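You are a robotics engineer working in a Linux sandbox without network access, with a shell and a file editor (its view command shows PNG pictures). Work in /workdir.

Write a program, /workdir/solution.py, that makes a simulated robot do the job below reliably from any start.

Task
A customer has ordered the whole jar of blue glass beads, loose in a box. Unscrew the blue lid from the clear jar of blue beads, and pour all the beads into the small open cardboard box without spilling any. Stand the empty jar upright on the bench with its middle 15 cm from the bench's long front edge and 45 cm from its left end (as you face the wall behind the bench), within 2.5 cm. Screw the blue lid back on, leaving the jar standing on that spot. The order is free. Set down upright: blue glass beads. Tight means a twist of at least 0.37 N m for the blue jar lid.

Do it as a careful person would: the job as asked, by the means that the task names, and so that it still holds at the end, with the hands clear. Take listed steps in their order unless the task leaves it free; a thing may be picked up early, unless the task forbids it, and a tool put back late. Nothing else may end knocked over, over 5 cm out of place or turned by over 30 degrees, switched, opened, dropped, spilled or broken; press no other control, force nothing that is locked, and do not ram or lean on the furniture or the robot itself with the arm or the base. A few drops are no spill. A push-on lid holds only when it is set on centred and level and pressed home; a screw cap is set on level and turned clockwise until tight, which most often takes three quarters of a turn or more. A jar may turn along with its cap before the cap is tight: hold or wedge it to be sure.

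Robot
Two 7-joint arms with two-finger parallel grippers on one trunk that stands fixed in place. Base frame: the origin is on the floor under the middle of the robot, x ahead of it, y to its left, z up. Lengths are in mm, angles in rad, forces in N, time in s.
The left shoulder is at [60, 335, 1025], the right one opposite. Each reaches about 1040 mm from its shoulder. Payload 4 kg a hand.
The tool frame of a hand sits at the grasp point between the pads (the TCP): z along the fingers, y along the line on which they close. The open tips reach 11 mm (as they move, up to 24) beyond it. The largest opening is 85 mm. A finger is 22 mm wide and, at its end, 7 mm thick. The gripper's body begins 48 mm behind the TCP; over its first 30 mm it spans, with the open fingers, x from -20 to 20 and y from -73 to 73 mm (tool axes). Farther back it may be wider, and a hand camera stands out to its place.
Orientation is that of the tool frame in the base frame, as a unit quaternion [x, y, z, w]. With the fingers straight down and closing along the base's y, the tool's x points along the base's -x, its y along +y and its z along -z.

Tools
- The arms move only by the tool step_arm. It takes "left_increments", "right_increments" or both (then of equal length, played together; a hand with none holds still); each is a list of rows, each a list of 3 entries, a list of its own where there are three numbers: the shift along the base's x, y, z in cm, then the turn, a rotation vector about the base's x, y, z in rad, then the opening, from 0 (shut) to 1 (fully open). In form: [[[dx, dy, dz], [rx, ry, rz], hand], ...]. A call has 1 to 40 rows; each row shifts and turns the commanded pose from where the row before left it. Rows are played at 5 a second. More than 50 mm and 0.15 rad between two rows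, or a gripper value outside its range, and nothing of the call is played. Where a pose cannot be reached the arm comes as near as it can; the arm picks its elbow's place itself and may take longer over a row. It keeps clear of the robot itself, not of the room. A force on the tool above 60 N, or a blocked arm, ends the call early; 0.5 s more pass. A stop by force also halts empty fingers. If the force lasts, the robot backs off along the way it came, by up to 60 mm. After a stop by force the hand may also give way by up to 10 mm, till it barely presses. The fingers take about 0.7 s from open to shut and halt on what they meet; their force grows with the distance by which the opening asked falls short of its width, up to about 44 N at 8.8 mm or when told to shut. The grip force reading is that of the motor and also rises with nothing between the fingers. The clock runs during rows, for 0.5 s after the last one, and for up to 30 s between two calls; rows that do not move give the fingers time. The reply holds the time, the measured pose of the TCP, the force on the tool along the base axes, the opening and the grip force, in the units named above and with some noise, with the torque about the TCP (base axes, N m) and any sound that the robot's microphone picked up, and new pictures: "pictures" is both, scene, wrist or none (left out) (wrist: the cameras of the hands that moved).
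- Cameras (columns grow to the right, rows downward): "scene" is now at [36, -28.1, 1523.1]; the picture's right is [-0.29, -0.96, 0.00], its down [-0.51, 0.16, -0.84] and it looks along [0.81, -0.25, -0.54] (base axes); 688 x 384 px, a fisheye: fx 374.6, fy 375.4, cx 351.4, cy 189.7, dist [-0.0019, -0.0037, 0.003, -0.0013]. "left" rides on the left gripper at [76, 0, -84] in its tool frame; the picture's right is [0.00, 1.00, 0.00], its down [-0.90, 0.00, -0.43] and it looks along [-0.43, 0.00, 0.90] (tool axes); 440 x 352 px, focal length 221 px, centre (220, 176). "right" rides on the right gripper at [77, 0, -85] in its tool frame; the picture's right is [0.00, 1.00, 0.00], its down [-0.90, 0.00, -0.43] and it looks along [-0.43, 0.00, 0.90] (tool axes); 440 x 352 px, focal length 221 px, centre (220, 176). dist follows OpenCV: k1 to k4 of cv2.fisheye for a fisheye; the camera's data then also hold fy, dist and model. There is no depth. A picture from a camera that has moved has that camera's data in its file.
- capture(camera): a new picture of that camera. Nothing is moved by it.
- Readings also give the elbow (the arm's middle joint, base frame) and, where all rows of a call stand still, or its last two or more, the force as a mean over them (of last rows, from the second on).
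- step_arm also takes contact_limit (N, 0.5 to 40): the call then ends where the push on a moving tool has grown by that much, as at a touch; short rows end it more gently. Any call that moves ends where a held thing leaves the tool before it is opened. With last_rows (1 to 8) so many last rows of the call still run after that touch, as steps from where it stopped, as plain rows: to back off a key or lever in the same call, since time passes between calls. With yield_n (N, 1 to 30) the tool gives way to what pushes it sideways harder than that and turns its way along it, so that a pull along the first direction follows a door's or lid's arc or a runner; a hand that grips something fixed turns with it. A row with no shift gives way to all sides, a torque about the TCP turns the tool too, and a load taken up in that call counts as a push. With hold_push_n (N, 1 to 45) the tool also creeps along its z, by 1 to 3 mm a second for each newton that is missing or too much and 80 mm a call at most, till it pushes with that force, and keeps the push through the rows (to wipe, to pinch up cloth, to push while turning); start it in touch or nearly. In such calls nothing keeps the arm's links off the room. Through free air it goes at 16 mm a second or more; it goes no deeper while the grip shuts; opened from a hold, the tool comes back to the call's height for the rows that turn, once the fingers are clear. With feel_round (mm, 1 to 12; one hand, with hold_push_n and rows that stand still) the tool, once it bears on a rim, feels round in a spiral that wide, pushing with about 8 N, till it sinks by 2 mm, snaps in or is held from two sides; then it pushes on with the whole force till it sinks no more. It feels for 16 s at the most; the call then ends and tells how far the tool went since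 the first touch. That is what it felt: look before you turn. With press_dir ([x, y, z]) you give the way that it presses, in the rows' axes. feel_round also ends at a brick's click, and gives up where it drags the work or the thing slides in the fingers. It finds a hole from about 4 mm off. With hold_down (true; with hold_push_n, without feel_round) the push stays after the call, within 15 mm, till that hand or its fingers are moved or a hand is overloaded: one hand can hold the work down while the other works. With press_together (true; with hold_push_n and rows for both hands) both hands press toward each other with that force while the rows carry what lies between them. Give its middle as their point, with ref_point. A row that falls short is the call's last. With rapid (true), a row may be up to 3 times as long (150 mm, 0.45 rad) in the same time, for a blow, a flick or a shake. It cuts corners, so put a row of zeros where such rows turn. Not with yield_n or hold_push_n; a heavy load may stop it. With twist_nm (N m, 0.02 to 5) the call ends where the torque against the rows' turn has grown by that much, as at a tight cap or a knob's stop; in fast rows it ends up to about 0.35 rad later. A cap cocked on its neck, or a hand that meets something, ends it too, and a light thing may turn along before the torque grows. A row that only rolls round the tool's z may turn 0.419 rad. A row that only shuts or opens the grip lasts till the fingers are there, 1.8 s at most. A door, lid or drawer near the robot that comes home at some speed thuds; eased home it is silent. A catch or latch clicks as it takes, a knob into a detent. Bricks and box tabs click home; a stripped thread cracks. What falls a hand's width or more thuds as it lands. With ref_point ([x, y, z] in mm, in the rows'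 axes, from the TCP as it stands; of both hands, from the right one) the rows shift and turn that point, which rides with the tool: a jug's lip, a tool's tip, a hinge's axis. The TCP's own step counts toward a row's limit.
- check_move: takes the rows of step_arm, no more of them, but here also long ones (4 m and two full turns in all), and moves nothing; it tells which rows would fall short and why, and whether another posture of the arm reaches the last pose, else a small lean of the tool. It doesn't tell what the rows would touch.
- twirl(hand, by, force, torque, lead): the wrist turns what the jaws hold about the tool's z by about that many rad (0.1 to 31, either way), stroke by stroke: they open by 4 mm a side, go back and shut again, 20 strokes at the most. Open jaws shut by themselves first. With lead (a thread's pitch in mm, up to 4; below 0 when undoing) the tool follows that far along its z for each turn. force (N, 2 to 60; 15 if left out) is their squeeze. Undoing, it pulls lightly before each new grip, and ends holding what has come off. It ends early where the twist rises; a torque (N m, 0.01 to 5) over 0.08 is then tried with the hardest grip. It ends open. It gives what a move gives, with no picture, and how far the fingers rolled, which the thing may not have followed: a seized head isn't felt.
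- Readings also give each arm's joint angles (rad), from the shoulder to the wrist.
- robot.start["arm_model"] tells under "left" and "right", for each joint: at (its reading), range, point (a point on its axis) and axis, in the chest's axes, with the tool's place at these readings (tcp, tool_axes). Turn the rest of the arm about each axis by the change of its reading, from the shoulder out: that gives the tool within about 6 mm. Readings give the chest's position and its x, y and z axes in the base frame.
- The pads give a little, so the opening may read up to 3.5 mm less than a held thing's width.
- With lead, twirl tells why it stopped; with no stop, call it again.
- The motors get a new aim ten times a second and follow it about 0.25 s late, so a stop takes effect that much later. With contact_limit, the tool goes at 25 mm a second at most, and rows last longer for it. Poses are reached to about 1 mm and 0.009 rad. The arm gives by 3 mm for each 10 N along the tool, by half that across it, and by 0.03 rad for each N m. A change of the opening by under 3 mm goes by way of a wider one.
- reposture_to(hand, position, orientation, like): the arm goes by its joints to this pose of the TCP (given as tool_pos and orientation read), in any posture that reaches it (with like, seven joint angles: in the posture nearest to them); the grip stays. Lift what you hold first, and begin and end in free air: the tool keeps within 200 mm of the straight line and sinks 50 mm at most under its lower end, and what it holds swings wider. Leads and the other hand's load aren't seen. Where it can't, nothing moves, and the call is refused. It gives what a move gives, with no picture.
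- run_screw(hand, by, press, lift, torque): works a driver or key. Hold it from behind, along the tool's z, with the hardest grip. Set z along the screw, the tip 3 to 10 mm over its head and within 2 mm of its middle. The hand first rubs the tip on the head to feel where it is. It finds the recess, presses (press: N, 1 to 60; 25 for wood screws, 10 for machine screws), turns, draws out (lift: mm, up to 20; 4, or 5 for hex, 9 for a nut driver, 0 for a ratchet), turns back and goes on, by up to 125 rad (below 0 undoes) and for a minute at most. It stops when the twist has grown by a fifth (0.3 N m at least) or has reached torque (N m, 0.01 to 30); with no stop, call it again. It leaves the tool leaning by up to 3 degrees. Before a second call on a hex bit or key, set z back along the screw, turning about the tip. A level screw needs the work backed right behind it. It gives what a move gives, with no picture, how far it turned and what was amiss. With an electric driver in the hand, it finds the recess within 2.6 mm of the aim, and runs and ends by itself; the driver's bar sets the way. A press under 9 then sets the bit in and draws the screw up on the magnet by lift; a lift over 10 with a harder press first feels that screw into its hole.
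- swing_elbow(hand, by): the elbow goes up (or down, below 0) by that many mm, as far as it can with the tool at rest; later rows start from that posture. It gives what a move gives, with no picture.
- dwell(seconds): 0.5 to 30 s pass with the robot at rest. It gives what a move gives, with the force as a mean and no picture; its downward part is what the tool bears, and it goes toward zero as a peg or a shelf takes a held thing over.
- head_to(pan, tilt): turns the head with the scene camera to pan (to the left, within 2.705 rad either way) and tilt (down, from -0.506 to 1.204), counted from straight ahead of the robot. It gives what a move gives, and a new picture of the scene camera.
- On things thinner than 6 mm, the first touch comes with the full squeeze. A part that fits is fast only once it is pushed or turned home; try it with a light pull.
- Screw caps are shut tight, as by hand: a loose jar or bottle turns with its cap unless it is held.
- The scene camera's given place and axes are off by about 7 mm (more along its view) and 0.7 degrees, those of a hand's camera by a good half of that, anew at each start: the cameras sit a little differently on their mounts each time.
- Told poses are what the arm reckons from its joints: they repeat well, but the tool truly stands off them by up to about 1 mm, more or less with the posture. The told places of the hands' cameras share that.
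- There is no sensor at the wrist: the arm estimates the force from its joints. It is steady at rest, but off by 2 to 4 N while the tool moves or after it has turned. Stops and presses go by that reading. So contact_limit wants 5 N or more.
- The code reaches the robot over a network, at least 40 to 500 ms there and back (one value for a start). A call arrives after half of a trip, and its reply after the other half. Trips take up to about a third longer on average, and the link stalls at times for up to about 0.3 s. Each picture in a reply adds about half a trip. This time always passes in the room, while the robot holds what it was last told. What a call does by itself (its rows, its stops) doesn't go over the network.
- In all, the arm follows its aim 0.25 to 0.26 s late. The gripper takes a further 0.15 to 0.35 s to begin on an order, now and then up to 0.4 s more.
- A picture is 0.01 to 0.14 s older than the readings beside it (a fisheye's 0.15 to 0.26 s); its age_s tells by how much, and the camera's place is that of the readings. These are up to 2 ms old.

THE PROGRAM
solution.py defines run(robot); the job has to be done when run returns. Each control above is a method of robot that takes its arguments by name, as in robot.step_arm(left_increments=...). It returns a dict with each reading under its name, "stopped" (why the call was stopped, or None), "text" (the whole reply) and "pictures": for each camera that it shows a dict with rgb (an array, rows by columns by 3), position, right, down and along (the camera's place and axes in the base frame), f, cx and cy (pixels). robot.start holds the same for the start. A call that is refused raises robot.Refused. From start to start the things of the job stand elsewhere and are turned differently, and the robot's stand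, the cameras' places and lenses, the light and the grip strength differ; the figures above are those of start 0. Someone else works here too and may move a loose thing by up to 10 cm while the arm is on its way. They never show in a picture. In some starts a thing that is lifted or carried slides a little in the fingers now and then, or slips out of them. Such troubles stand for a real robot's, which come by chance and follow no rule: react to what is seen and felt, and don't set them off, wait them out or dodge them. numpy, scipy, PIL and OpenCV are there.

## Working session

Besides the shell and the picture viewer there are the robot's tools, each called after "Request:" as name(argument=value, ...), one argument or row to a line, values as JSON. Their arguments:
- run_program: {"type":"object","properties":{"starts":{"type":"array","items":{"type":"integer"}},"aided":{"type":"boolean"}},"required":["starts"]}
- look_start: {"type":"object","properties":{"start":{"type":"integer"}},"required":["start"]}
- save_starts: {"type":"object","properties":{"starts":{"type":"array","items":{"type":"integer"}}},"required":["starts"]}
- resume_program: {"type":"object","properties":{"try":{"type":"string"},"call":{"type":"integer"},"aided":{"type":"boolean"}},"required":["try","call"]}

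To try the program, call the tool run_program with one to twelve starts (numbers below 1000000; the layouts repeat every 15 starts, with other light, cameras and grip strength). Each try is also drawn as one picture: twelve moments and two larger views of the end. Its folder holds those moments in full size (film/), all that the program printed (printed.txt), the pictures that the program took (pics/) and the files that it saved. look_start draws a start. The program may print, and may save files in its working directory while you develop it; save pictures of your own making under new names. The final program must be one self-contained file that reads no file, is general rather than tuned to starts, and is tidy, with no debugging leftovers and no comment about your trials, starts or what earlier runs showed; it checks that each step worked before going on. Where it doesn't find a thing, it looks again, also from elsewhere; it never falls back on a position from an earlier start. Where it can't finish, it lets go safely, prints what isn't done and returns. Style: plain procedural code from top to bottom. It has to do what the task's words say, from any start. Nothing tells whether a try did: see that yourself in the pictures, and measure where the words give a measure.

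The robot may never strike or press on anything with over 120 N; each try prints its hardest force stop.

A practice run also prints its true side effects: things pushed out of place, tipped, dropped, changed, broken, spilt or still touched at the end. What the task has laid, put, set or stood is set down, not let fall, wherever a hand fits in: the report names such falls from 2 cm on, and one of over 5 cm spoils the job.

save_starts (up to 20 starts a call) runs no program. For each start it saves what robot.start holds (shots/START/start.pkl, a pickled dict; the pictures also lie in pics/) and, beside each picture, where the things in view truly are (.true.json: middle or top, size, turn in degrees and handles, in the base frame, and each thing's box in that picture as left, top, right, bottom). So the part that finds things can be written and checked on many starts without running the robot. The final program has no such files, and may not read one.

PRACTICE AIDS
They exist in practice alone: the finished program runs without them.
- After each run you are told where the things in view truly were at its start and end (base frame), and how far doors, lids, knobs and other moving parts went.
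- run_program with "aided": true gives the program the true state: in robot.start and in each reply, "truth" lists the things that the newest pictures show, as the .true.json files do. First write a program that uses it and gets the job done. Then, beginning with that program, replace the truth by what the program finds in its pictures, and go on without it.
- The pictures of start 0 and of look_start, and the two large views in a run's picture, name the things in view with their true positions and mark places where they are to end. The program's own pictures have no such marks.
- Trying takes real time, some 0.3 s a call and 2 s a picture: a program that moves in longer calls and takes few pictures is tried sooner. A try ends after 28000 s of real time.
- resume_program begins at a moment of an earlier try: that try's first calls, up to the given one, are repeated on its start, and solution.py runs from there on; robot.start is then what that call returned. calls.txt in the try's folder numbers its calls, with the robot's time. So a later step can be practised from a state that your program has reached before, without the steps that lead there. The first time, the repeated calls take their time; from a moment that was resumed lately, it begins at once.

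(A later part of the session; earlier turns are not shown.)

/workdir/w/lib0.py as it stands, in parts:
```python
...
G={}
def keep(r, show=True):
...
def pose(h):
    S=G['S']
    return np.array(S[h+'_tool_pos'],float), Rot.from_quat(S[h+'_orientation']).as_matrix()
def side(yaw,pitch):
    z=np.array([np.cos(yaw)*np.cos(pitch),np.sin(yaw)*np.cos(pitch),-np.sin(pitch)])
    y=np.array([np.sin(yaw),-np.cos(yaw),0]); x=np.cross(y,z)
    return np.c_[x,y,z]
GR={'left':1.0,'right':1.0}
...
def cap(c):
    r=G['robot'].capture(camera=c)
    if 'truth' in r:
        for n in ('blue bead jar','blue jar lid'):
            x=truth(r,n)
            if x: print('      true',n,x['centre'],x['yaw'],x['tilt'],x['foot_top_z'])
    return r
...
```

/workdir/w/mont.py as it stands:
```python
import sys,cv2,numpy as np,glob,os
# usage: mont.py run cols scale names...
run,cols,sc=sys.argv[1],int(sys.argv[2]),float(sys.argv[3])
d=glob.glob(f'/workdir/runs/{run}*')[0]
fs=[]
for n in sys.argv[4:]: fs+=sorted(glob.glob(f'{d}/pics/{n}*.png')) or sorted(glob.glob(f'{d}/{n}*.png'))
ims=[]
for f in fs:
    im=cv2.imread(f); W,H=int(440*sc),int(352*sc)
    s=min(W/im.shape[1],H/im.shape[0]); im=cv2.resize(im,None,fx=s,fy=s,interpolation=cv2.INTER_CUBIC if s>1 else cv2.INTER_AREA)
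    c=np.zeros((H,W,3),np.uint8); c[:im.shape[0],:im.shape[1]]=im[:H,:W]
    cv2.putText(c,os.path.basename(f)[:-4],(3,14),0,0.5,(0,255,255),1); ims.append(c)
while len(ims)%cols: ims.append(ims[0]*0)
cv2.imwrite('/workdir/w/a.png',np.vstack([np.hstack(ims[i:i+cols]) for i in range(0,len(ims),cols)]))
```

Request:
resume_program(
  try="runs/004_start0",
  call=14,
  aided=false,
)

```text
start 0: the program ran to its end; ended at 48 s after 13 calls; force stops 0; side effects: none; picture: runs/005_start0/film.png
truly, at the start (base frame, mm): blue bead jar middle [899.0, 114.0, 806.0], turned 11.0 degrees; gift box middle [802.0, -73.0, 775.0], turned 0.0 degrees; bench front strip top [830.0, -350.0, 760.0], turned -90.0 degrees
truly, at the end (base frame, mm): blue bead jar middle [756.0, 271.0, 806.0], turned 23.0 degrees; gift box middle [802.0, -73.0, 775.0], turned 0.0 degrees; bench front strip top [830.0, -350.0, 760.0], turned -90.0 degrees; blue jar lid middle [756.0, 271.0, 849.0], turned 23.0 degrees; grimy narrow bangle middle [1015.0, 230.0, 765.0], turned -90.0 degrees; bead stacking peg middle [1000.0, 55.0, 817.0], turned -90.0 degrees; cleaner start button middle [1085.0, 340.0, 809.0], slid to -0.0 (shut 0.0, open 2.0); measuring jug middle [1025.0, 480.0, 818.0], turned -110.0 degrees; spinner bowl middle [1120.0, 120.0, 802.0], turned to -0.0 degrees (shut 0.0, open 360.0); bead spinner middle [1120.0, 120.0, 768.0], turned -90.0 degrees; ultrasonic cleaner middle [1162.0, 370.0, 821.0], turned -90.0 degrees; cleaner lid middle [1179.0, 370.0, 886.0], turned to -0.0 degrees (shut 0.0, open 105.0)
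truly, parts that move: cleaner start button slides from 0 (shut) to 2 (open) mm: -0 at the start, -0 to -0 on the way, -0 at the end; spinner bowl turns from 0 (shut) to 360 (open) degrees: -0 at the start, -0 to -0 on the way, -0 at the end; cleaner lid turns from 0 (shut) to 105 (open) degrees: -0 at the start, -0 to -0 on the way, -0 at the end
r [755.9, 270.5, 805.7] [0.768, 0.285, 0.538, -0.2] F [0.9, 1.5, 0.2] M [-0.14, 0.07, -0.18] w 85.1 0.1 [ 0.76  1.31  0.13  1.05  0.05 -0.44 -0.17]
step right (0, 0, 20) (0, 0, 0) 1 {}
  t 35.8 stop None
     r [755.7, 270.0, 822.0] [0.768, 0.285, 0.538, -0.2] F [0.3, 1.0, -3.5] M [0.28, -0.36, -0.18] w 85.1 0.1 [ 0.76  1.27  0.12  1.07  0.06 -0.42 -0.17]
step right (0, 0, 0) (0, 0, 0) 1 {}
  t 36.9 stop None
     r [755.6, 270.0, 821.9] [0.768, 0.285, 0.538, -0.2] F [0.0, 0.4, -4.7] M [0.4, -0.48, -0.17] w 85.1 0.1 [ 0.76  1.27  0.12  1.07  0.06 -0.42 -0.17]
step right (0, 0, 0) [ 0.23 -0.26  0.  ] 4 {}
  t 38.7 stop None
     r [755.2, 270.2, 823.3] [0.663, 0.246, 0.663, -0.246] F [1.0, -0.3, -3.7] M [0.39, -0.38, 0.12] w 85.1 0.0 [ 0.78  1.46  0.16  1.04 -0.06 -0.91 -0.12]
step right (0, 0, -3) (0, 0, 0) 1 {}
  t 39.9 stop None
     r [755.2, 270.4, 819.7] [0.663, 0.247, 0.663, -0.247] F [0.5, -1.5, -1.7] M [0.12, -0.21, 0.3] w 85.1 0.1 [ 0.78  1.46  0.15  1.03 -0.06 -0.91 -0.12]
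step right (0, 0, -3) (0, 0, 0) 1 {}
  t 41.0 stop None
     r [755.4, 270.3, 816.6] [0.663, 0.246, 0.663, -0.246] F [0.3, 0.2, -1.9] M [0.11, -0.2, -0.01] w 85.1 0.0 [ 0.78  1.47  0.15  1.03 -0.06 -0.92 -0.12]
step right (0, 0, -3) (0, 0, 0) 1 {}
  t 42.2 stop None
     r [755.0, 270.4, 813.7] [0.663, 0.247, 0.663, -0.247] F [1.3, 0.8, -1.6] M [0.12, -0.23, 0.06] w 85.1 0.0 [ 0.78  1.48  0.15  1.02 -0.07 -0.92 -0.12]
step right (0, 0, -3) (0, 0, 0) 1 {}
  t 43.4 stop None
     r [755.6, 270.7, 811.4] [0.664, 0.246, 0.662, -0.246] F [-0.2, 1.8, 0.5] M [-0.09, -0.01, -0.12] w 85.1 0.0 [ 0.78  1.48  0.15  1.01 -0.07 -0.91 -0.12]
step right (0, 0, -3) (0, 0, 0) 1 {}
  t 44.5 stop None
     r [755.8, 271.0, 810.9] [0.666, 0.248, 0.659, -0.245] F [0.5, 0.3, 3.5] M [-0.27, 0.18, 0.14] w 85.1 0.0 [ 0.78  1.48  0.15  1.02 -0.06 -0.9  -0.12]
step right (0, 0, -3) (0, 0, 0) 1 {}
  t 45.7 stop None
     r [755.8, 271.1, 810.8] [0.667, 0.248, 0.659, -0.245] F [-0.5, 0.7, 5.7] M [-0.37, 0.31, 0.03] w 85.1 0.2 [ 0.78  1.48  0.15  1.02 -0.06 -0.9  -0.12]
step right (0, 0, -3) (0, 0, 0) 1 {}
  t 46.9 stop None
     r [755.9, 271.2, 810.6] [0.667, 0.248, 0.659, -0.243] F [-1.5, -1.0, 8.9] M [-0.56, 0.55, 0.09] w 85.1 0.0 [ 0.78  1.48  0.15  1.01 -0.06 -0.9  -0.11]
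every row is in reach
step right (0, 0, 10) (0, 0, 0) 1 {}
  t 48.1 stop None
     r [755.3, 270.2, 811.8] [0.663, 0.245, 0.663, -0.245] F [0.2, -0.3, 0.1] M [0.09, -0.11, -0.02] w 85.1 0.1 [ 0.78  1.48  0.15  1.02 -0.07 -0.92 -0.11]
```

```bash
cd /workdir; cut -c1-200 runs/005*/printed.txt
```

```text
  t 34.5 stop None
     l [649.9, 420.1, 1049.8] [0.994, -0.001, 0.11, 0.0] F [4.7, 2.1, -0.1] M [-0.14, 0.59, -0.12] w 85.1 0.0 [-0.2   0.55 -0.04  1.13 -0.01  1.25  0.17]
     r [755.9, 270.5, 805.7] [0.768, 0.285, 0.538, -0.2] F [0.9, 1.5, 0.2] M [-0.14, 0.07, -0.18] w 85.1 0.1 [ 0.76  1.31  0.13  1.05  0.05 -0.44 -0.17]
step right (0, 0, 20) (0, 0, 0) 1 {}
  t 35.8 stop None
     r [755.7, 270.0, 822.0] [0.768, 0.285, 0.538, -0.2] F [0.3, 1.0, -3.5] M [0.28, -0.36, -0.18] w 85.1 0.1 [ 0.76  1.27  0.12  1.07  0.06 -0.42 -0.17]
step right (0, 0, 0) (0, 0, 0) 1 {}
  t 36.9 stop None
     r [755.6, 270.0, 821.9] [0.768, 0.285, 0.538, -0.2] F [0.0, 0.4, -4.7] M [0.4, -0.48, -0.17] w 85.1 0.1 [ 0.76  1.27  0.12  1.07  0.06 -0.42 -0.17]
step right (0, 0, 0) [ 0.23 -0.26  0.  ] 4 {}
  t 38.7 stop None
     r [755.2, 270.2, 823.3] [0.663, 0.246, 0.663, -0.246] F [1.0, -0.3, -3.7] M [0.39, -0.38, 0.12] w 85.1 0.0 [ 0.78  1.46  0.16  1.04 -0.06 -0.91 -0.12]
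step right (0, 0, -3) (0, 0, 0) 1 {}
  t 39.9 stop None
     r [755.2, 270.4, 819.7] [0.663, 0.247, 0.663, -0.247] F [0.5, -1.5, -1.7] M [0.12, -0.21, 0.3] w 85.1 0.1 [ 0.78  1.46  0.15  1.03 -0.06 -0.91 -0.12]
step right (0, 0, -3) (0, 0, 0) 1 {}
  t 41.0 stop None
     r [755.4, 270.3, 816.6] [0.663, 0.246, 0.663, -0.246] F [0.3, 0.2, -1.9] M [0.11, -0.2, -0.01] w 85.1 0.0 [ 0.78  1.47  0.15  1.03 -0.06 -0.92 -0.12]
step right (0, 0, -3) (0, 0, 0) 1 {}
  t 42.2 stop None
     r [755.0, 270.4, 813.7] [0.663, 0.247, 0.663, -0.247] F [1.3, 0.8, -1.6] M [0.12, -0.23, 0.06] w 85.1 0.0 [ 0.78  1.48  0.15  1.02 -0.07 -0.92 -0.12]
step right (0, 0, -3) (0, 0, 0) 1 {}
  t 43.4 stop None
     r [755.6, 270.7, 811.4] [0.664, 0.246, 0.662, -0.246] F [-0.2, 1.8, 0.5] M [-0.09, -0.01, -0.12] w 85.1 0.0 [ 0.78  1.48  0.15  1.01 -0.07 -0.91 -0.12]
step right (0, 0, -3) (0, 0, 0) 1 {}
  t 44.5 stop None
     r [755.8, 271.0, 810.9] [0.666, 0.248, 0.659, -0.245] F [0.5, 0.3, 3.5] M [-0.27, 0.18, 0.14] w 85.1 0.0 [ 0.78  1.48  0.15  1.02 -0.06 -0.9  -0.12]
step right (0, 0, -3) (0, 0, 0) 1 {}
  t 45.7 stop None
     r [755.8, 271.1, 810.8] [0.667, 0.248, 0.659, -0.245] F [-0.5, 0.7, 5.7] M [-0.37, 0.31, 0.03] w 85.1 0.2 [ 0.78  1.48  0.15  1.02 -0.06 -0.9  -0.12]
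step right (0, 0, -3) (0, 0, 0) 1 {}
  t 46.9 stop None
     r [755.9, 271.2, 810.6] [0.667, 0.248, 0.659, -0.243] F [-1.5, -1.0, 8.9] M [-0.56, 0.55, 0.09] w 85.1 0.0 [ 0.78  1.48  0.15  1.01 -0.06 -0.9  -0.11]
every row is in reach
step right (0, 0, 10) (0, 0, 0) 1 {}
  t 48.1 stop None
     r [755.3, 270.2, 811.8] [0.663, 0.245, 0.663, -0.245] F [0.2, -0.3, 0.1] M [0.09, -0.11, -0.02] w 85.1 0.1 [ 0.78  1.48  0.15  1.02 -0.07 -0.92 -0.11]
```

```bash
cd /workdir; cat >> w/lib0.py <<'E'
CMD={}
Z=np.array([0,0,1.])
def sync(h): CMD[h]=pose(h)
def play(h,poses,hold=1,**kw):
    if h not in CMD: sync(h)
    rows=[]; p,r=CMD[h]
    for P,R in poses:
        rows.append([((P-p)/10).tolist(),Rot.from_matrix(R@r.T).as_rotvec().tolist(),GR[h]]); p,r=P,R
    rows+=[[[0,0,0],[0,0,0],GR[h]]]*hold
    print('play',h,p,'rows',len(rows),kw)
    CMD[h]=(p,r)
    for i in range(0,len(rows),40):
        k=dict(kw)
        if i+40<len(rows): k.pop('pictures',None)
        rep=keep(G['robot'].step_arm(**{h+'_increments':rows[i:i+40]},**k),h)
        if rep['stopped']: sync(h); break
    return rep
def go(h,P=None,R=None,g=None,v=25,w=0.1,**kw):
    if h not in CMD: sync(h)
    p,r=CMD[h]
    P=p if P is None else np.array(P,float); R=r if R is None else R
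    if g is not None: GR[h]=g
    d=P-p; rv=Rot.from_matrix(R@r.T).as_rotvec()
    n=max(1,int(np.ceil(max(np.linalg.norm(d)/v,np.linalg.norm(rv)/w))))
    return play(h,[(p+d*k/n,Rot.from_rotvec(rv*k/n).as_matrix()@r) for k in range(1,n+1)],**kw)
def Rz(a): return Rot.from_rotvec([0,0,a]).as_matrix()
def pour_pose(B,yaw,pitch,th,hg,back=12):
    R=side(yaw,pitch)@Rz(th); a=R[:,0]
    d=-Z+a[2]*a; d/=np.linalg.norm(d)
    lip=(93-hg)*a+19*d
    pts=[(x,28*np.cos(t),28*np.sin(t)) for x in (-hg,72-hg) for t in np.linspace(0,6.28,16)]
    pts+=[(93-hg,21*np.cos(t),21*np.sin(t)) for t in np.linspace(0,6.28,16)]
    pts+=[(x,y*s,z) for s in (-1,1) for x,y,z in ((11,36,20),(-11,36,20),(14,50,-25),(-14,50,-25),(20,70,-50),(-20,70,-50),(53,40,-78),(-53,40,-78),(95,18,-70))]
    low=(np.array(pts)@R.T)[:,2].min()
    v=side(yaw,0)[:,1]
    P=np.array([B[0],B[1],0])-back*v-lip; P[2]=795-low
    return P,R,P[2]+lip[2]
E
cat > w/e4.py <<'E'
def run(robot):
    G['robot']=robot; keep(robot.start); GR.update(left=0,right=0)
    sync('left'); sync('right')
    p,r=CMD['left']
    go('left',p+[0,0,35],v=8,pictures='wrist'); cap('right')
    go('left',p+[-10,110,35])
    cap('right')
    p,r=CMD['right']
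    go('right',p+[0,0,20],v=8)
    B=np.array([802,-73,775.]); yaw=np.arctan2(B[1]+335,B[0]-60)
    ths=np.radians(np.r_[np.arange(20,66,5),np.arange(66,151,1.5)])
    path=[pour_pose(B,yaw,0.4,t,50.5) for t in ths]
    for t,x in list(zip(ths,path))[::6]: print(np.degrees(t),x[0],x[2])
    go('right',path[0][0]+[0,100,0],side(yaw,0),v=20,pictures='wrist')
    go('right',*path[0][:2],v=15,pictures='wrist')
    for i in range(1,len(path),9):
        print(np.degrees(ths[min(i+8,len(ths)-1)]))
        play('right',[x[:2] for x in path[i:i+9]],pictures='wrist')
    cap('scene')
    play('right',[x[:2] for x in path[::-1][::4]][:13]+[x[:2] for x in path[:14][::-1]],pictures='both')
E
cat w/lib0.py w/e4.py > solution.py
```

```text
(no output)
```

Request:
resume_program(
  try="runs/004_start0",
  call=20,
  aided=true,
)

```text
start 0: the program ran to its end; ended at 115 s after 17 calls; force stops 0; side effects: jar blue is still touched; jar blue/cap is still touched; picture: runs/006_start0/film.png
truly, at the start (base frame, mm): blue bead jar middle [899.0, 114.0, 806.0], turned 11.0 degrees; gift box middle [802.0, -73.0, 775.0], turned 0.0 degrees; bench front strip top [830.0, -350.0, 760.0], turned -90.0 degrees
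truly, at the end (base frame, mm): blue bead jar middle [763.0, -45.0, 850.0], turned 2.0 degrees; gift box middle [802.0, -73.0, 775.0], turned 0.0 degrees; blue jar lid middle [746.0, 381.0, 893.0], turned 7.0 degrees; wooden bead middle [972.0, -49.0, 769.0], turned -90.0 degrees; wooden bead middle [979.0, -129.0, 769.0], turned -90.0 degrees; wooden bead middle [993.0, -88.0, 769.0], turned -90.0 degrees; wooden bead middle [996.0, -12.0, 769.0], turned -90.0 degrees; bead stacking peg middle [1000.0, 55.0, 817.0], turned -90.0 degrees; measuring jug middle [1025.0, 480.0, 818.0], turned -110.0 degrees; grimy silver ring middle [1000.0, 150.0, 764.0], turned -90.0 degrees; grimy narrow bangle middle [1015.0, 230.0, 765.0], turned -90.0 degrees; findings box lid middle [1109.0, -25.0, 817.0], turned to 150.0 degrees (shut 0.0, open 150.0); cleaner start button middle [1085.0, 340.0, 809.0], slid to -0.0 (shut 0.0, open 2.0); findings box middle [1116.0, -137.0, 773.0], turned -86.0 degrees; spinner bowl middle [1120.0, 120.0, 802.0], turned to -0.0 degrees (shut 0.0, open 360.0); bead spinner middle [1120.0, 120.0, 768.0], turned -90.0 degrees
truly, parts that move: cleaner start button slides from 0 (shut) to 2 (open) mm: -0 at the start, -0 to -0 on the way, -0 at the end; spinner bowl turns from 0 (shut) to 360 (open) degrees: -0 at the start, -0 to -0 on the way, -0 at the end; cleaner lid turns from 0 (shut) to 105 (open) degrees: -0 at the start, -0 to -0 on the way, -0 at the end; findings box lid turns from 0 (shut) to 150 (open) degrees: 150 at the start, 150 to 150 on the way, 150 at the end
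.0, 893.0] 7.0 1 [885.0, 901.0]
105.00000000000001
play right [789.43 -25.95 842.57] rows 10 {'pictures': 'wrist'}
  t 99.3 stop None
     r [789.0, -26.7, 842.7] [0.611, -0.565, 0.26, -0.489] F [1.8, 2.6, -1.5] M [-0.26, 0.12, -0.43] w 53.6 41.1 [ 0.1   1.13 -0.55  1.62 -0.28 -0.79 -1.17]
      true blue bead jar [789.0, -22.0, 844.0] 23.0 103 [795.0, 893.0]
      true blue jar lid [746.0, 381.0, 893.0] 7.0 1 [885.0, 901.0]
118.50000000000001
play right [794.11 -32.12 840.98] rows 10 {'pictures': 'wrist'}
  t 102.1 stop None
     r [794.0, -31.6, 841.2] [-0.543, 0.632, -0.199, 0.516] F [-0.5, 2.9, -1.8] M [-0.2, -0.07, -0.52] w 53.6 41.3 [ 0.03  1.17 -0.65  1.61 -0.28 -0.79 -1.3 ]
      true blue bead jar [794.0, -27.0, 844.0] 28.0 115 [788.0, 899.0]
      true blue jar lid [746.0, 381.0, 893.0] 7.0 1 [885.0, 901.0]
132.0
play right [797.96 -39.93 838.61] rows 10 {'pictures': 'wrist'}
  t 104.8 stop None
     r [797.5, -40.6, 839.6] [-0.465, 0.692, -0.135, 0.535] F [4.2, 3.0, -0.3] M [-0.32, 0.35, -0.31] w 53.6 40.9 [-0.04  1.21 -0.74  1.61 -0.28 -0.8  -1.44]
      true blue bead jar [799.0, -37.0, 843.0] 32.0 127 [783.0, 902.0]
      true blue jar lid [746.0, 381.0, 893.0] 7.0 1 [885.0, 901.0]
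145.5
play right [800.32 -48.64 849.24] rows 10 {'pictures': 'wrist'}
  t 107.4 stop None
     r [800.2, -48.5, 849.4] [-0.38, 0.742, -0.074, 0.548] F [3.2, 3.6, -1.6] M [-0.33, 0.15, -0.39] w 53.6 40.2 [-0.1   1.24 -0.84  1.61 -0.3  -0.81 -1.56]
      true blue bead jar [802.0, -45.0, 853.0] 34.0 139 [792.0, 914.0]
      true blue jar lid [746.0, 381.0, 893.0] 7.0 1 [885.0, 901.0]
150.0
play right [800.64 -51.54 851.81] rows 4 {'pictures': 'wrist'}
  t 108.8 stop None
     r [800.4, -52.1, 852.8] [-0.352, 0.757, -0.051, 0.548] F [-0.8, 5.1, -1.5] M [-0.36, -0.11, -0.74] w 53.6 40.5 [-0.12  1.24 -0.87  1.61 -0.32 -0.8  -1.6 ]
      true blue bead jar [802.0, -49.0, 857.0] 35.0 142 [796.0, 917.0]
      true blue jar lid [746.0, 381.0, 893.0] 7.0 1 [885.0, 901.0]
      true blue bead jar [802.0, -49.0, 857.0] 35.0 142 [796.0, 917.0]
      true blue jar lid [746.0, 381.0, 893.0] 7.0 1 [885.0, 901.0]
play right [763.43 -46.57 852.71] rows 28 {'pictures': 'both'}
  t 115.1 stop None
     r [763.8, -46.8, 853.4] [0.833, -0.004, 0.523, -0.184] F [1.5, -0.2, 0.7] M [0.02, 0.23, 0.08] w 53.6 40.8 [ 0.43  0.97  0.03  1.76 -0.09 -0.76 -0.33]
      true blue bead jar [763.0, -45.0, 850.0] 2.0 29 [791.0, 908.0]
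      true blue jar lid [746.0, 381.0, 893.0] 7.0 1 [885.0, 901.0]
```

```bash
cd /workdir; grep -v true runs/006*/printed.txt | cut -c1-110 | grep -v 'stop None'; python3 w/mont.py 006 4 0.8 '0*_right' 
```

```text
  t 78.5 stop it has come off its thread and is still held
     l [755.8, 271.4, 866.5] [0.164, 0.986, 0.0, 0.001] F [1.3, -0.5, -0.9] M [0.12, 0.16, -0.03] w 46.4 42.9 
     r [755.6, 270.2, 811.0] [0.665, 0.251, 0.658, -0.248] F [0.7, 0.2, -0.6] M [0.06, 0.12, -0.01] w 53.6 42.
      fingers rolled: -5.952
      strokes: 4
play left [755.8 271.4 901.5] rows 6 {'pictures': 'wrist'}
     l [756.0, 271.2, 901.7] [0.164, 0.986, 0.0, 0.001] F [0.2, -0.9, -0.5] M [0.21, 0.02, -0.06] w 46.4 43.7 
play left [745.8 381.4 901.5] rows 6 {}
     l [745.7, 381.2, 901.8] [0.164, 0.986, 0.0, 0.001] F [0.9, -0.8, -0.2] M [0.23, 0.06, 0.08] w 46.4 43.1 [
play right [755.6 270.2 831. ] rows 4 {}
     r [755.5, 270.1, 831.2] [0.665, 0.25, 0.659, -0.247] F [1.7, 1.1, -2.1] M [0.02, -0.06, -0.06] w 53.6 41.
20.0 [763.43 -46.57 852.71] 879.9808751588994
50.0 [770.28 -25.61 847.38] 857.2307538521047
69.0 [776.26 -20.71 842.32] 838.4158055748414
78.0 [779.43 -20.31 842.42] 831.9147822037609
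87.0 [782.73 -21.1  840.88] 823.9498685503875
96.00000000000001 [786.1  -23.   841.58] 818.5721842908553
105.00000000000001 [789.43 -25.95 842.57] 813.9904828117417
114.00000000000001 [792.61 -29.85 841.92] 808.3837814616301
123.00000000000001 [795.51 -34.56 839.63] 801.8783358520939
132.0 [797.96 -39.93 838.61] 797.4550995092567
141.0 [799.75 -45.7  846.18] 802.485894695787
150.0 [800.64 -51.54 851.81] 806.4485468440207
play right [763.43  53.43 852.71] rows 12 {'pictures': 'wrist'}
     r [763.1, 53.8, 853.2] [0.697, 0.12, 0.696, -0.119] F [2.5, -0.5, -2.8] M [0.16, -0.25, 0.09] w 53.6 42.2
play right [763.43 -46.57 852.71] rows 8 {'pictures': 'wrist'}
     r [763.5, -47.0, 853.4] [0.833, -0.006, 0.522, -0.186] F [1.3, 0.5, -2.0] M [0.08, -0.05, -0.1] w 53.6 41
65.0
play right [774.92 -21.27 841.75] rows 10 {'pictures': 'wrist'}
     r [774.8, -21.5, 842.0] [0.769, -0.322, 0.412, -0.368] F [1.6, 0.5, -2.1] M [-0.08, -0.04, -0.12] w 53.6 
78.0
play right [779.43 -20.31 842.42] rows 10 {'pictures': 'wrist'}
     r [778.6, -20.6, 842.1] [0.728, -0.407, 0.367, -0.412] F [0.4, 2.0, -1.7] M [-0.2, -0.07, -0.39] w 53.6 4
91.5
play right [784.42 -21.91 840.46] rows 10 {'pictures': 'wrist'}
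     r [784.2, -21.7, 840.3] [0.674, -0.491, 0.314, -0.454] F [0.8, 0.6, -1.9] M [-0.17, 0.03, -0.14] w 53.6 4
105.00000000000001
play right [789.43 -25.95 842.57] rows 10 {'pictures': 'wrist'}
     r [789.0, -26.7, 842.7] [0.611, -0.565, 0.26, -0.489] F [1.8, 2.6, -1.5] M [-0.26, 0.12, -0.43] w 53.6 41
118.50000000000001
play right [794.11 -32.12 840.98] rows 10 {'pictures': 'wrist'}
     r [794.0, -31.6, 841.2] [-0.543, 0.632, -0.199, 0.516] F [-0.5, 2.9, -1.8] M [-0.2, -0.07, -0.52] w 53.6 
132.0
play right [797.96 -39.93 838.61] rows 10 {'pictures': 'wrist'}
     r [797.5, -40.6, 839.6] [-0.465, 0.692, -0.135, 0.535] F [4.2, 3.0, -0.3] M [-0.32, 0.35, -0.31] w 53.6 4
145.5
play right [800.32 -48.64 849.24] rows 10 {'pictures': 'wrist'}
     r [800.2, -48.5, 849.4] [-0.38, 0.742, -0.074, 0.548] F [3.2, 3.6, -1.6] M [-0.33, 0.15, -0.39] w 53.6 40
150.0
play right [800.64 -51.54 851.81] rows 4 {'pictures': 'wrist'}
     r [800.4, -52.1, 852.8] [-0.352, 0.757, -0.051, 0.548] F [-0.8, 5.1, -1.5] M [-0.36, -0.11, -0.74] w 53.6
play right [763.43 -46.57 852.71] rows 28 {'pictures': 'both'}
     r [763.8, -46.8, 853.4] [0.833, -0.004, 0.523, -0.184] F [1.5, -0.2, 0.7] M [0.02, 0.23, 0.08] w 53.6 40.
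```

View /workdir/w/a.png

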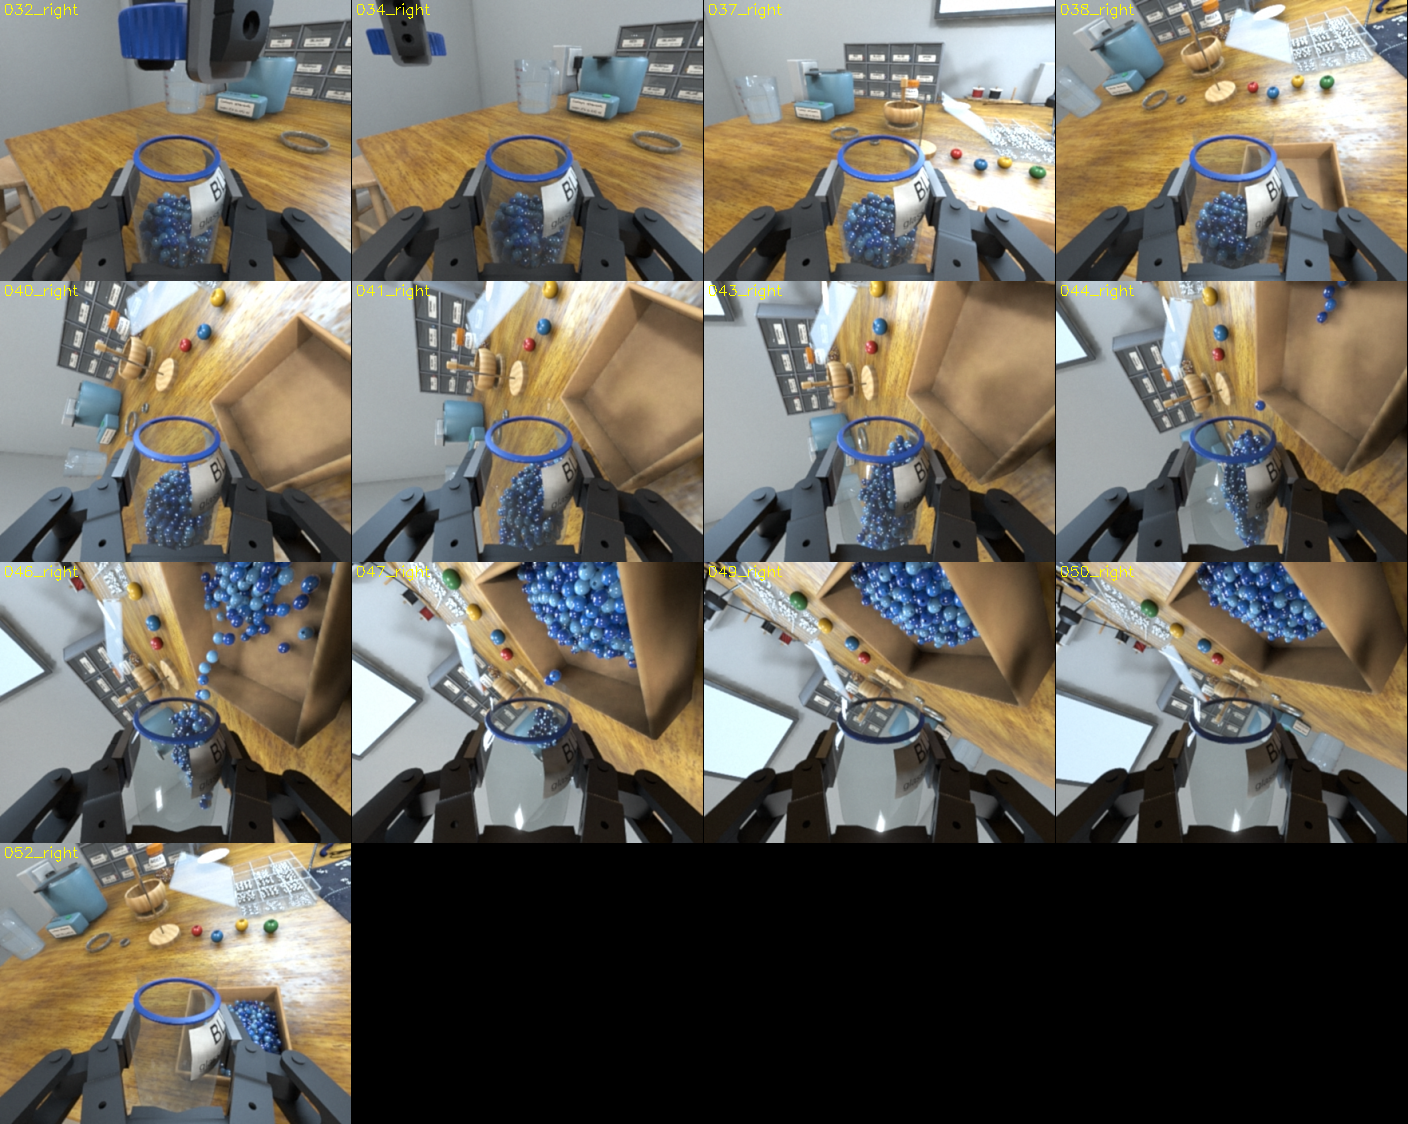

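```bash
cd /workdir; tail -2 runs/006*/calls.txt; cat > w/e5.py <<'E'
def run(robot):
    G['robot']=robot; keep(robot.start); GR.update(left=0,right=0)
    sync('left'); sync('right')
    W=np.array([755.6,270.2,811.]); R=side(0.72,0)
    go('right',[763,0,870],side(0.4,0),v=20)
    go('right',W+[0,0,25],R,v=20)
    go('right',W+[0,0,0],R,v=5,pictures='wrist')
    p,r=CMD['left']
    go('left',[755.8,271.4,901.5],v=20,pictures='wrist')
    go('left',[755.8,271.4,878],v=8,pictures='wrist'); cap('right')
    go('left',[755.8,271.4,866],v=3,pictures='wrist'); cap('right')
    keep(robot.step_arm(left_increments=[[[0,0,0],[0,0,0],0]]*10,hold_push_n=6,pictures='wrist')); cap('right')
    keep(robot.twirl(hand='left',by=12,force=30,lead=3,torque=0.6)); cap('right'); cap('left')
E
cat w/lib0.py w/e5.py > solution.py
```

```text
36 108.9 s capture
37 115.1 s step_arm
```

Request:
resume_program(
  try="runs/006_start0",
  call=37,
  aided=true,
)

```text
start 0: the program ran to its end; ended at 150 s after 13 calls; force stops 0; side effects: jar blue is still touched; picture: runs/007_start0/film.png
truly, at the start (base frame, mm): blue bead jar middle [899.0, 114.0, 806.0], turned 11.0 degrees; gift box middle [802.0, -73.0, 775.0], turned 0.0 degrees; bench front strip top [830.0, -350.0, 760.0], turned -90.0 degrees
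truly, at the end (base frame, mm): blue bead jar middle [756.0, 271.0, 808.0], turned 26.0 degrees; gift box middle [802.0, -73.0, 775.0], turned 0.0 degrees; bench front strip top [830.0, -350.0, 760.0], turned -90.0 degrees; blue jar lid middle [756.0, 271.0, 850.0], turned 96.0 degrees; grimy narrow bangle middle [1015.0, 230.0, 765.0], turned -90.0 degrees; bead stacking peg middle [1000.0, 55.0, 817.0], turned -90.0 degrees; cleaner start button middle [1085.0, 340.0, 809.0], slid to -0.0 (shut 0.0, open 2.0); measuring jug middle [1025.0, 480.0, 818.0], turned -110.0 degrees; spinner bowl middle [1120.0, 120.0, 802.0], turned to -0.0 degrees (shut 0.0, open 360.0); bead spinner middle [1120.0, 120.0, 768.0], turned -90.0 degrees; ultrasonic cleaner middle [1162.0, 370.0, 821.0], turned -90.0 degrees; cleaner lid middle [1179.0, 370.0, 886.0], turned to -0.0 degrees (shut 0.0, open 105.0)
truly, parts that move: spinner bowl turns from 0 (shut) to 360 (open) degrees: -0 at the start, -0 to -0 on the way, -0 at the end; cleaner lid turns from 0 (shut) to 105 (open) degrees: -0 at the start, -0 to -0 on the way, -0 at the end; findings box lid turns from 0 (shut) to 150 (open) degrees: 150 at the start, 150 to 150 on the way, 150 at the end; cleaner start button slides from 0 (shut) to 2 (open) mm: -0 at the start, -0 to -0 on the way, -0 at the end
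 jar lid [756.0, 272.0, 893.0] 7.0 1 [885.0, 901.0]
play left [755.8 271.4 878. ] rows 4 {'pictures': 'wrist'}
  t 125.9 stop None
     l [755.6, 271.1, 878.9] [0.164, 0.986, 0.0, 0.001] F [1.7, -0.5, -0.6] M [0.13, 0.11, 0.04] w 46.4 43.5 [ 0.16  1.15  0.38  0.46 -0.34  1.55 -2.81]
      true blue bead jar [756.0, 271.0, 808.0] 26.0 1 [761.0, 854.0]
      true blue jar lid [756.0, 271.0, 870.0] 7.0 1 [862.0, 878.0]
      true blue bead jar [756.0, 271.0, 808.0] 26.0 1 [761.0, 854.0]
      true blue jar lid [756.0, 271.0, 870.0] 7.0 1 [862.0, 878.0]
play left [755.8 271.4 866. ] rows 5 {'pictures': 'wrist'}
  t 127.6 stop None
     l [756.0, 271.1, 866.1] [0.164, 0.986, 0.0, 0.001] F [1.0, -1.8, -1.4] M [0.33, 0.19, -0.04] w 46.4 43.6 [ 0.16  1.16  0.37  0.49 -0.34  1.52 -2.8 ]
      true blue bead jar [756.0, 271.0, 808.0] 26.0 1 [761.0, 854.0]
      true blue jar lid [756.0, 271.0, 858.0] 7.0 1 [850.0, 866.0]
      true blue bead jar [756.0, 271.0, 808.0] 26.0 1 [761.0, 854.0]
      true blue jar lid [756.0, 271.0, 858.0] 7.0 1 [850.0, 866.0]
  t 130.3 stop None
     l [756.1, 270.9, 860.7] [0.165, 0.986, -0.002, 0.003] F [0.2, -0.5, 5.6] M [0.11, 0.28, -0.02] w 46.4 43.5 [ 0.16  1.15  0.37  0.52 -0.34  1.5  -2.79]
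     r [755.7, 269.7, 810.5] [0.666, 0.253, 0.656, -0.248] F [0.1, -0.7, -2.3] M [-0.08, 0.13, -0.03] w 53.6 40.1 [ 0.74  1.47  0.09  1.02 -0.01 -0.9  -0.09]
      true blue bead jar [756.0, 271.0, 807.0] 26.0 0 [760.0, 853.0]
      true blue jar lid [756.0, 271.0, 852.0] 7.0 0 [845.0, 860.0]
      true blue bead jar [756.0, 271.0, 807.0] 26.0 0 [760.0, 853.0]
      true blue jar lid [756.0, 271.0, 852.0] 7.0 0 [845.0, 860.0]
  t 150.1 stop the twist at the wrist rose to the torque asked for
     l [756.3, 270.4, 858.8] [0.91, -0.415, -0.001, -0.002] F [2.7, 3.4, 0.7] M [-0.36, 0.42, -0.1] w 68.8 0.0 [ 0.06  1.16 -0.12  0.49  0.11  1.49  0.74]
     r [755.8, 269.8, 811.3] [0.663, 0.253, 0.659, -0.249] F [0.8, 0.7, -0.6] M [0.09, -0.06, 0.0] w 53.6 40.6 [ 0.74  1.48  0.09  1.02 -0.01 -0.92 -0.09]
      fingers rolled: 4.311
      strokes: 3
      true blue bead jar [756.0, 271.0, 808.0] 26.0 0 [761.0, 854.0]
      true blue jar lid [756.0, 271.0, 850.0] 96.0 0 [842.0, 858.0]
      true blue bead jar [756.0, 271.0, 808.0] 26.0 1 [761.0, 854.0]
      true blue jar lid [756.0, 271.0, 850.0] 96.0 1 [842.0, 858.0]
      true blue bead jar [756.0, 271.0, 808.0] 26.0 1 [761.0, 854.0]
      true blue jar lid [756.0, 271.0, 850.0] 96.0 1 [842.0, 858.0]
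```

```bash
cd /workdir; cat runs/007*/printed.txt | cut -c1-170 | grep -v 'stop None' | head -24; python3 w/mont.py 007 3 1 '0*_right' '0*_left' 
```

```text
     l [745.9, 381.1, 901.6] [0.164, 0.986, 0.0, 0.001] F [0.9, -0.9, -2.1] M [0.25, 0.12, -0.08] w 46.4 42.9 [ 0.01  1.09  0.38  0.52 -0.33  1.56 -2.64]
     r [763.9, -46.7, 853.6] [0.833, -0.004, 0.522, -0.184] F [1.5, -0.2, 0.7] M [0.02, 0.23, 0.08] w 53.6 40.9 [ 0.43  0.97  0.03  1.76 -0.09 -0.76 -0.33]
      true blue bead jar [763.0, -45.0, 850.0] 2.0 29 [791.0, 908.0]
      true blue jar lid [746.0, 381.0, 893.0] 7.0 1 [885.0, 901.0]
play right [763.   0. 870.] rows 7 {}
     r [762.7, -0.0, 869.1] [0.693, 0.142, 0.693, -0.141] F [0.6, -1.0, -0.9] M [0.17, -0.14, 0.17] w 53.6 40.3 [ 0.57  1.21  0.16  1.7  -0.11 -1.32 -0.12]
      true blue bead jar [764.0, 1.0, 865.0] 7.0 1 [818.0, 912.0]
      true blue jar lid [746.0, 381.0, 893.0] 7.0 1 [885.0, 901.0]
play right [755.6 270.2 836. ] rows 15 {}
     r [755.8, 270.2, 836.0] [0.662, 0.251, 0.66, -0.25] F [0.7, 0.8, -1.7] M [0.08, -0.25, -0.05] w 53.6 40.5 [ 0.74  1.43  0.1   1.06 -0.01 -0.91 -0.09]
      true blue bead jar [756.0, 271.0, 832.0] 26.0 1 [785.0, 879.0]
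      true blue jar lid [746.0, 381.0, 893.0] 7.0 1 [885.0, 901.0]
play right [755.6 270.2 811. ] rows 6 {'pictures': 'wrist'}
     r [755.8, 270.1, 811.4] [0.662, 0.251, 0.66, -0.25] F [1.5, 0.7, -0.8] M [0.19, -0.1, 0.11] w 53.6 40.5 [ 0.74  1.48  0.09  1.01 -0.01 -0.92 -0.08]
      true blue bead jar [756.0, 271.0, 808.0] 26.0 1 [761.0, 855.0]
      true blue jar lid [746.0, 381.0, 893.0] 7.0 1 [885.0, 901.0]
play left [755.8 271.4 901.5] rows 7 {'pictures': 'wrist'}
     l [755.9, 271.8, 901.7] [0.164, 0.986, 0.0, 0.001] F [0.5, 1.0, -0.6] M [0.04, 0.08, 0.0] w 46.4 43.7 [ 0.14  1.15  0.38  0.39 -0.34  1.63 -2.82]
      true blue bead jar [756.0, 271.0, 808.0] 26.0 1 [761.0, 854.0]
      true blue jar lid [756.0, 272.0, 893.0] 7.0 1 [885.0, 901.0]
play left [755.8 271.4 878. ] rows 4 {'pictures': 'wrist'}
     l [755.6, 271.1, 878.9] [0.164, 0.986, 0.0, 0.001] F [1.7, -0.5, -0.6] M [0.13, 0.11, 0.04] w 46.4 43.5 [ 0.16  1.15  0.38  0.46 -0.34  1.55 -2.81]
      true blue bead jar [756.0, 271.0, 808.0] 26.0 1 [761.0, 854.0]
      true blue jar lid [756.0, 271.0, 870.0] 7.0 1 [862.0, 878.0]
```

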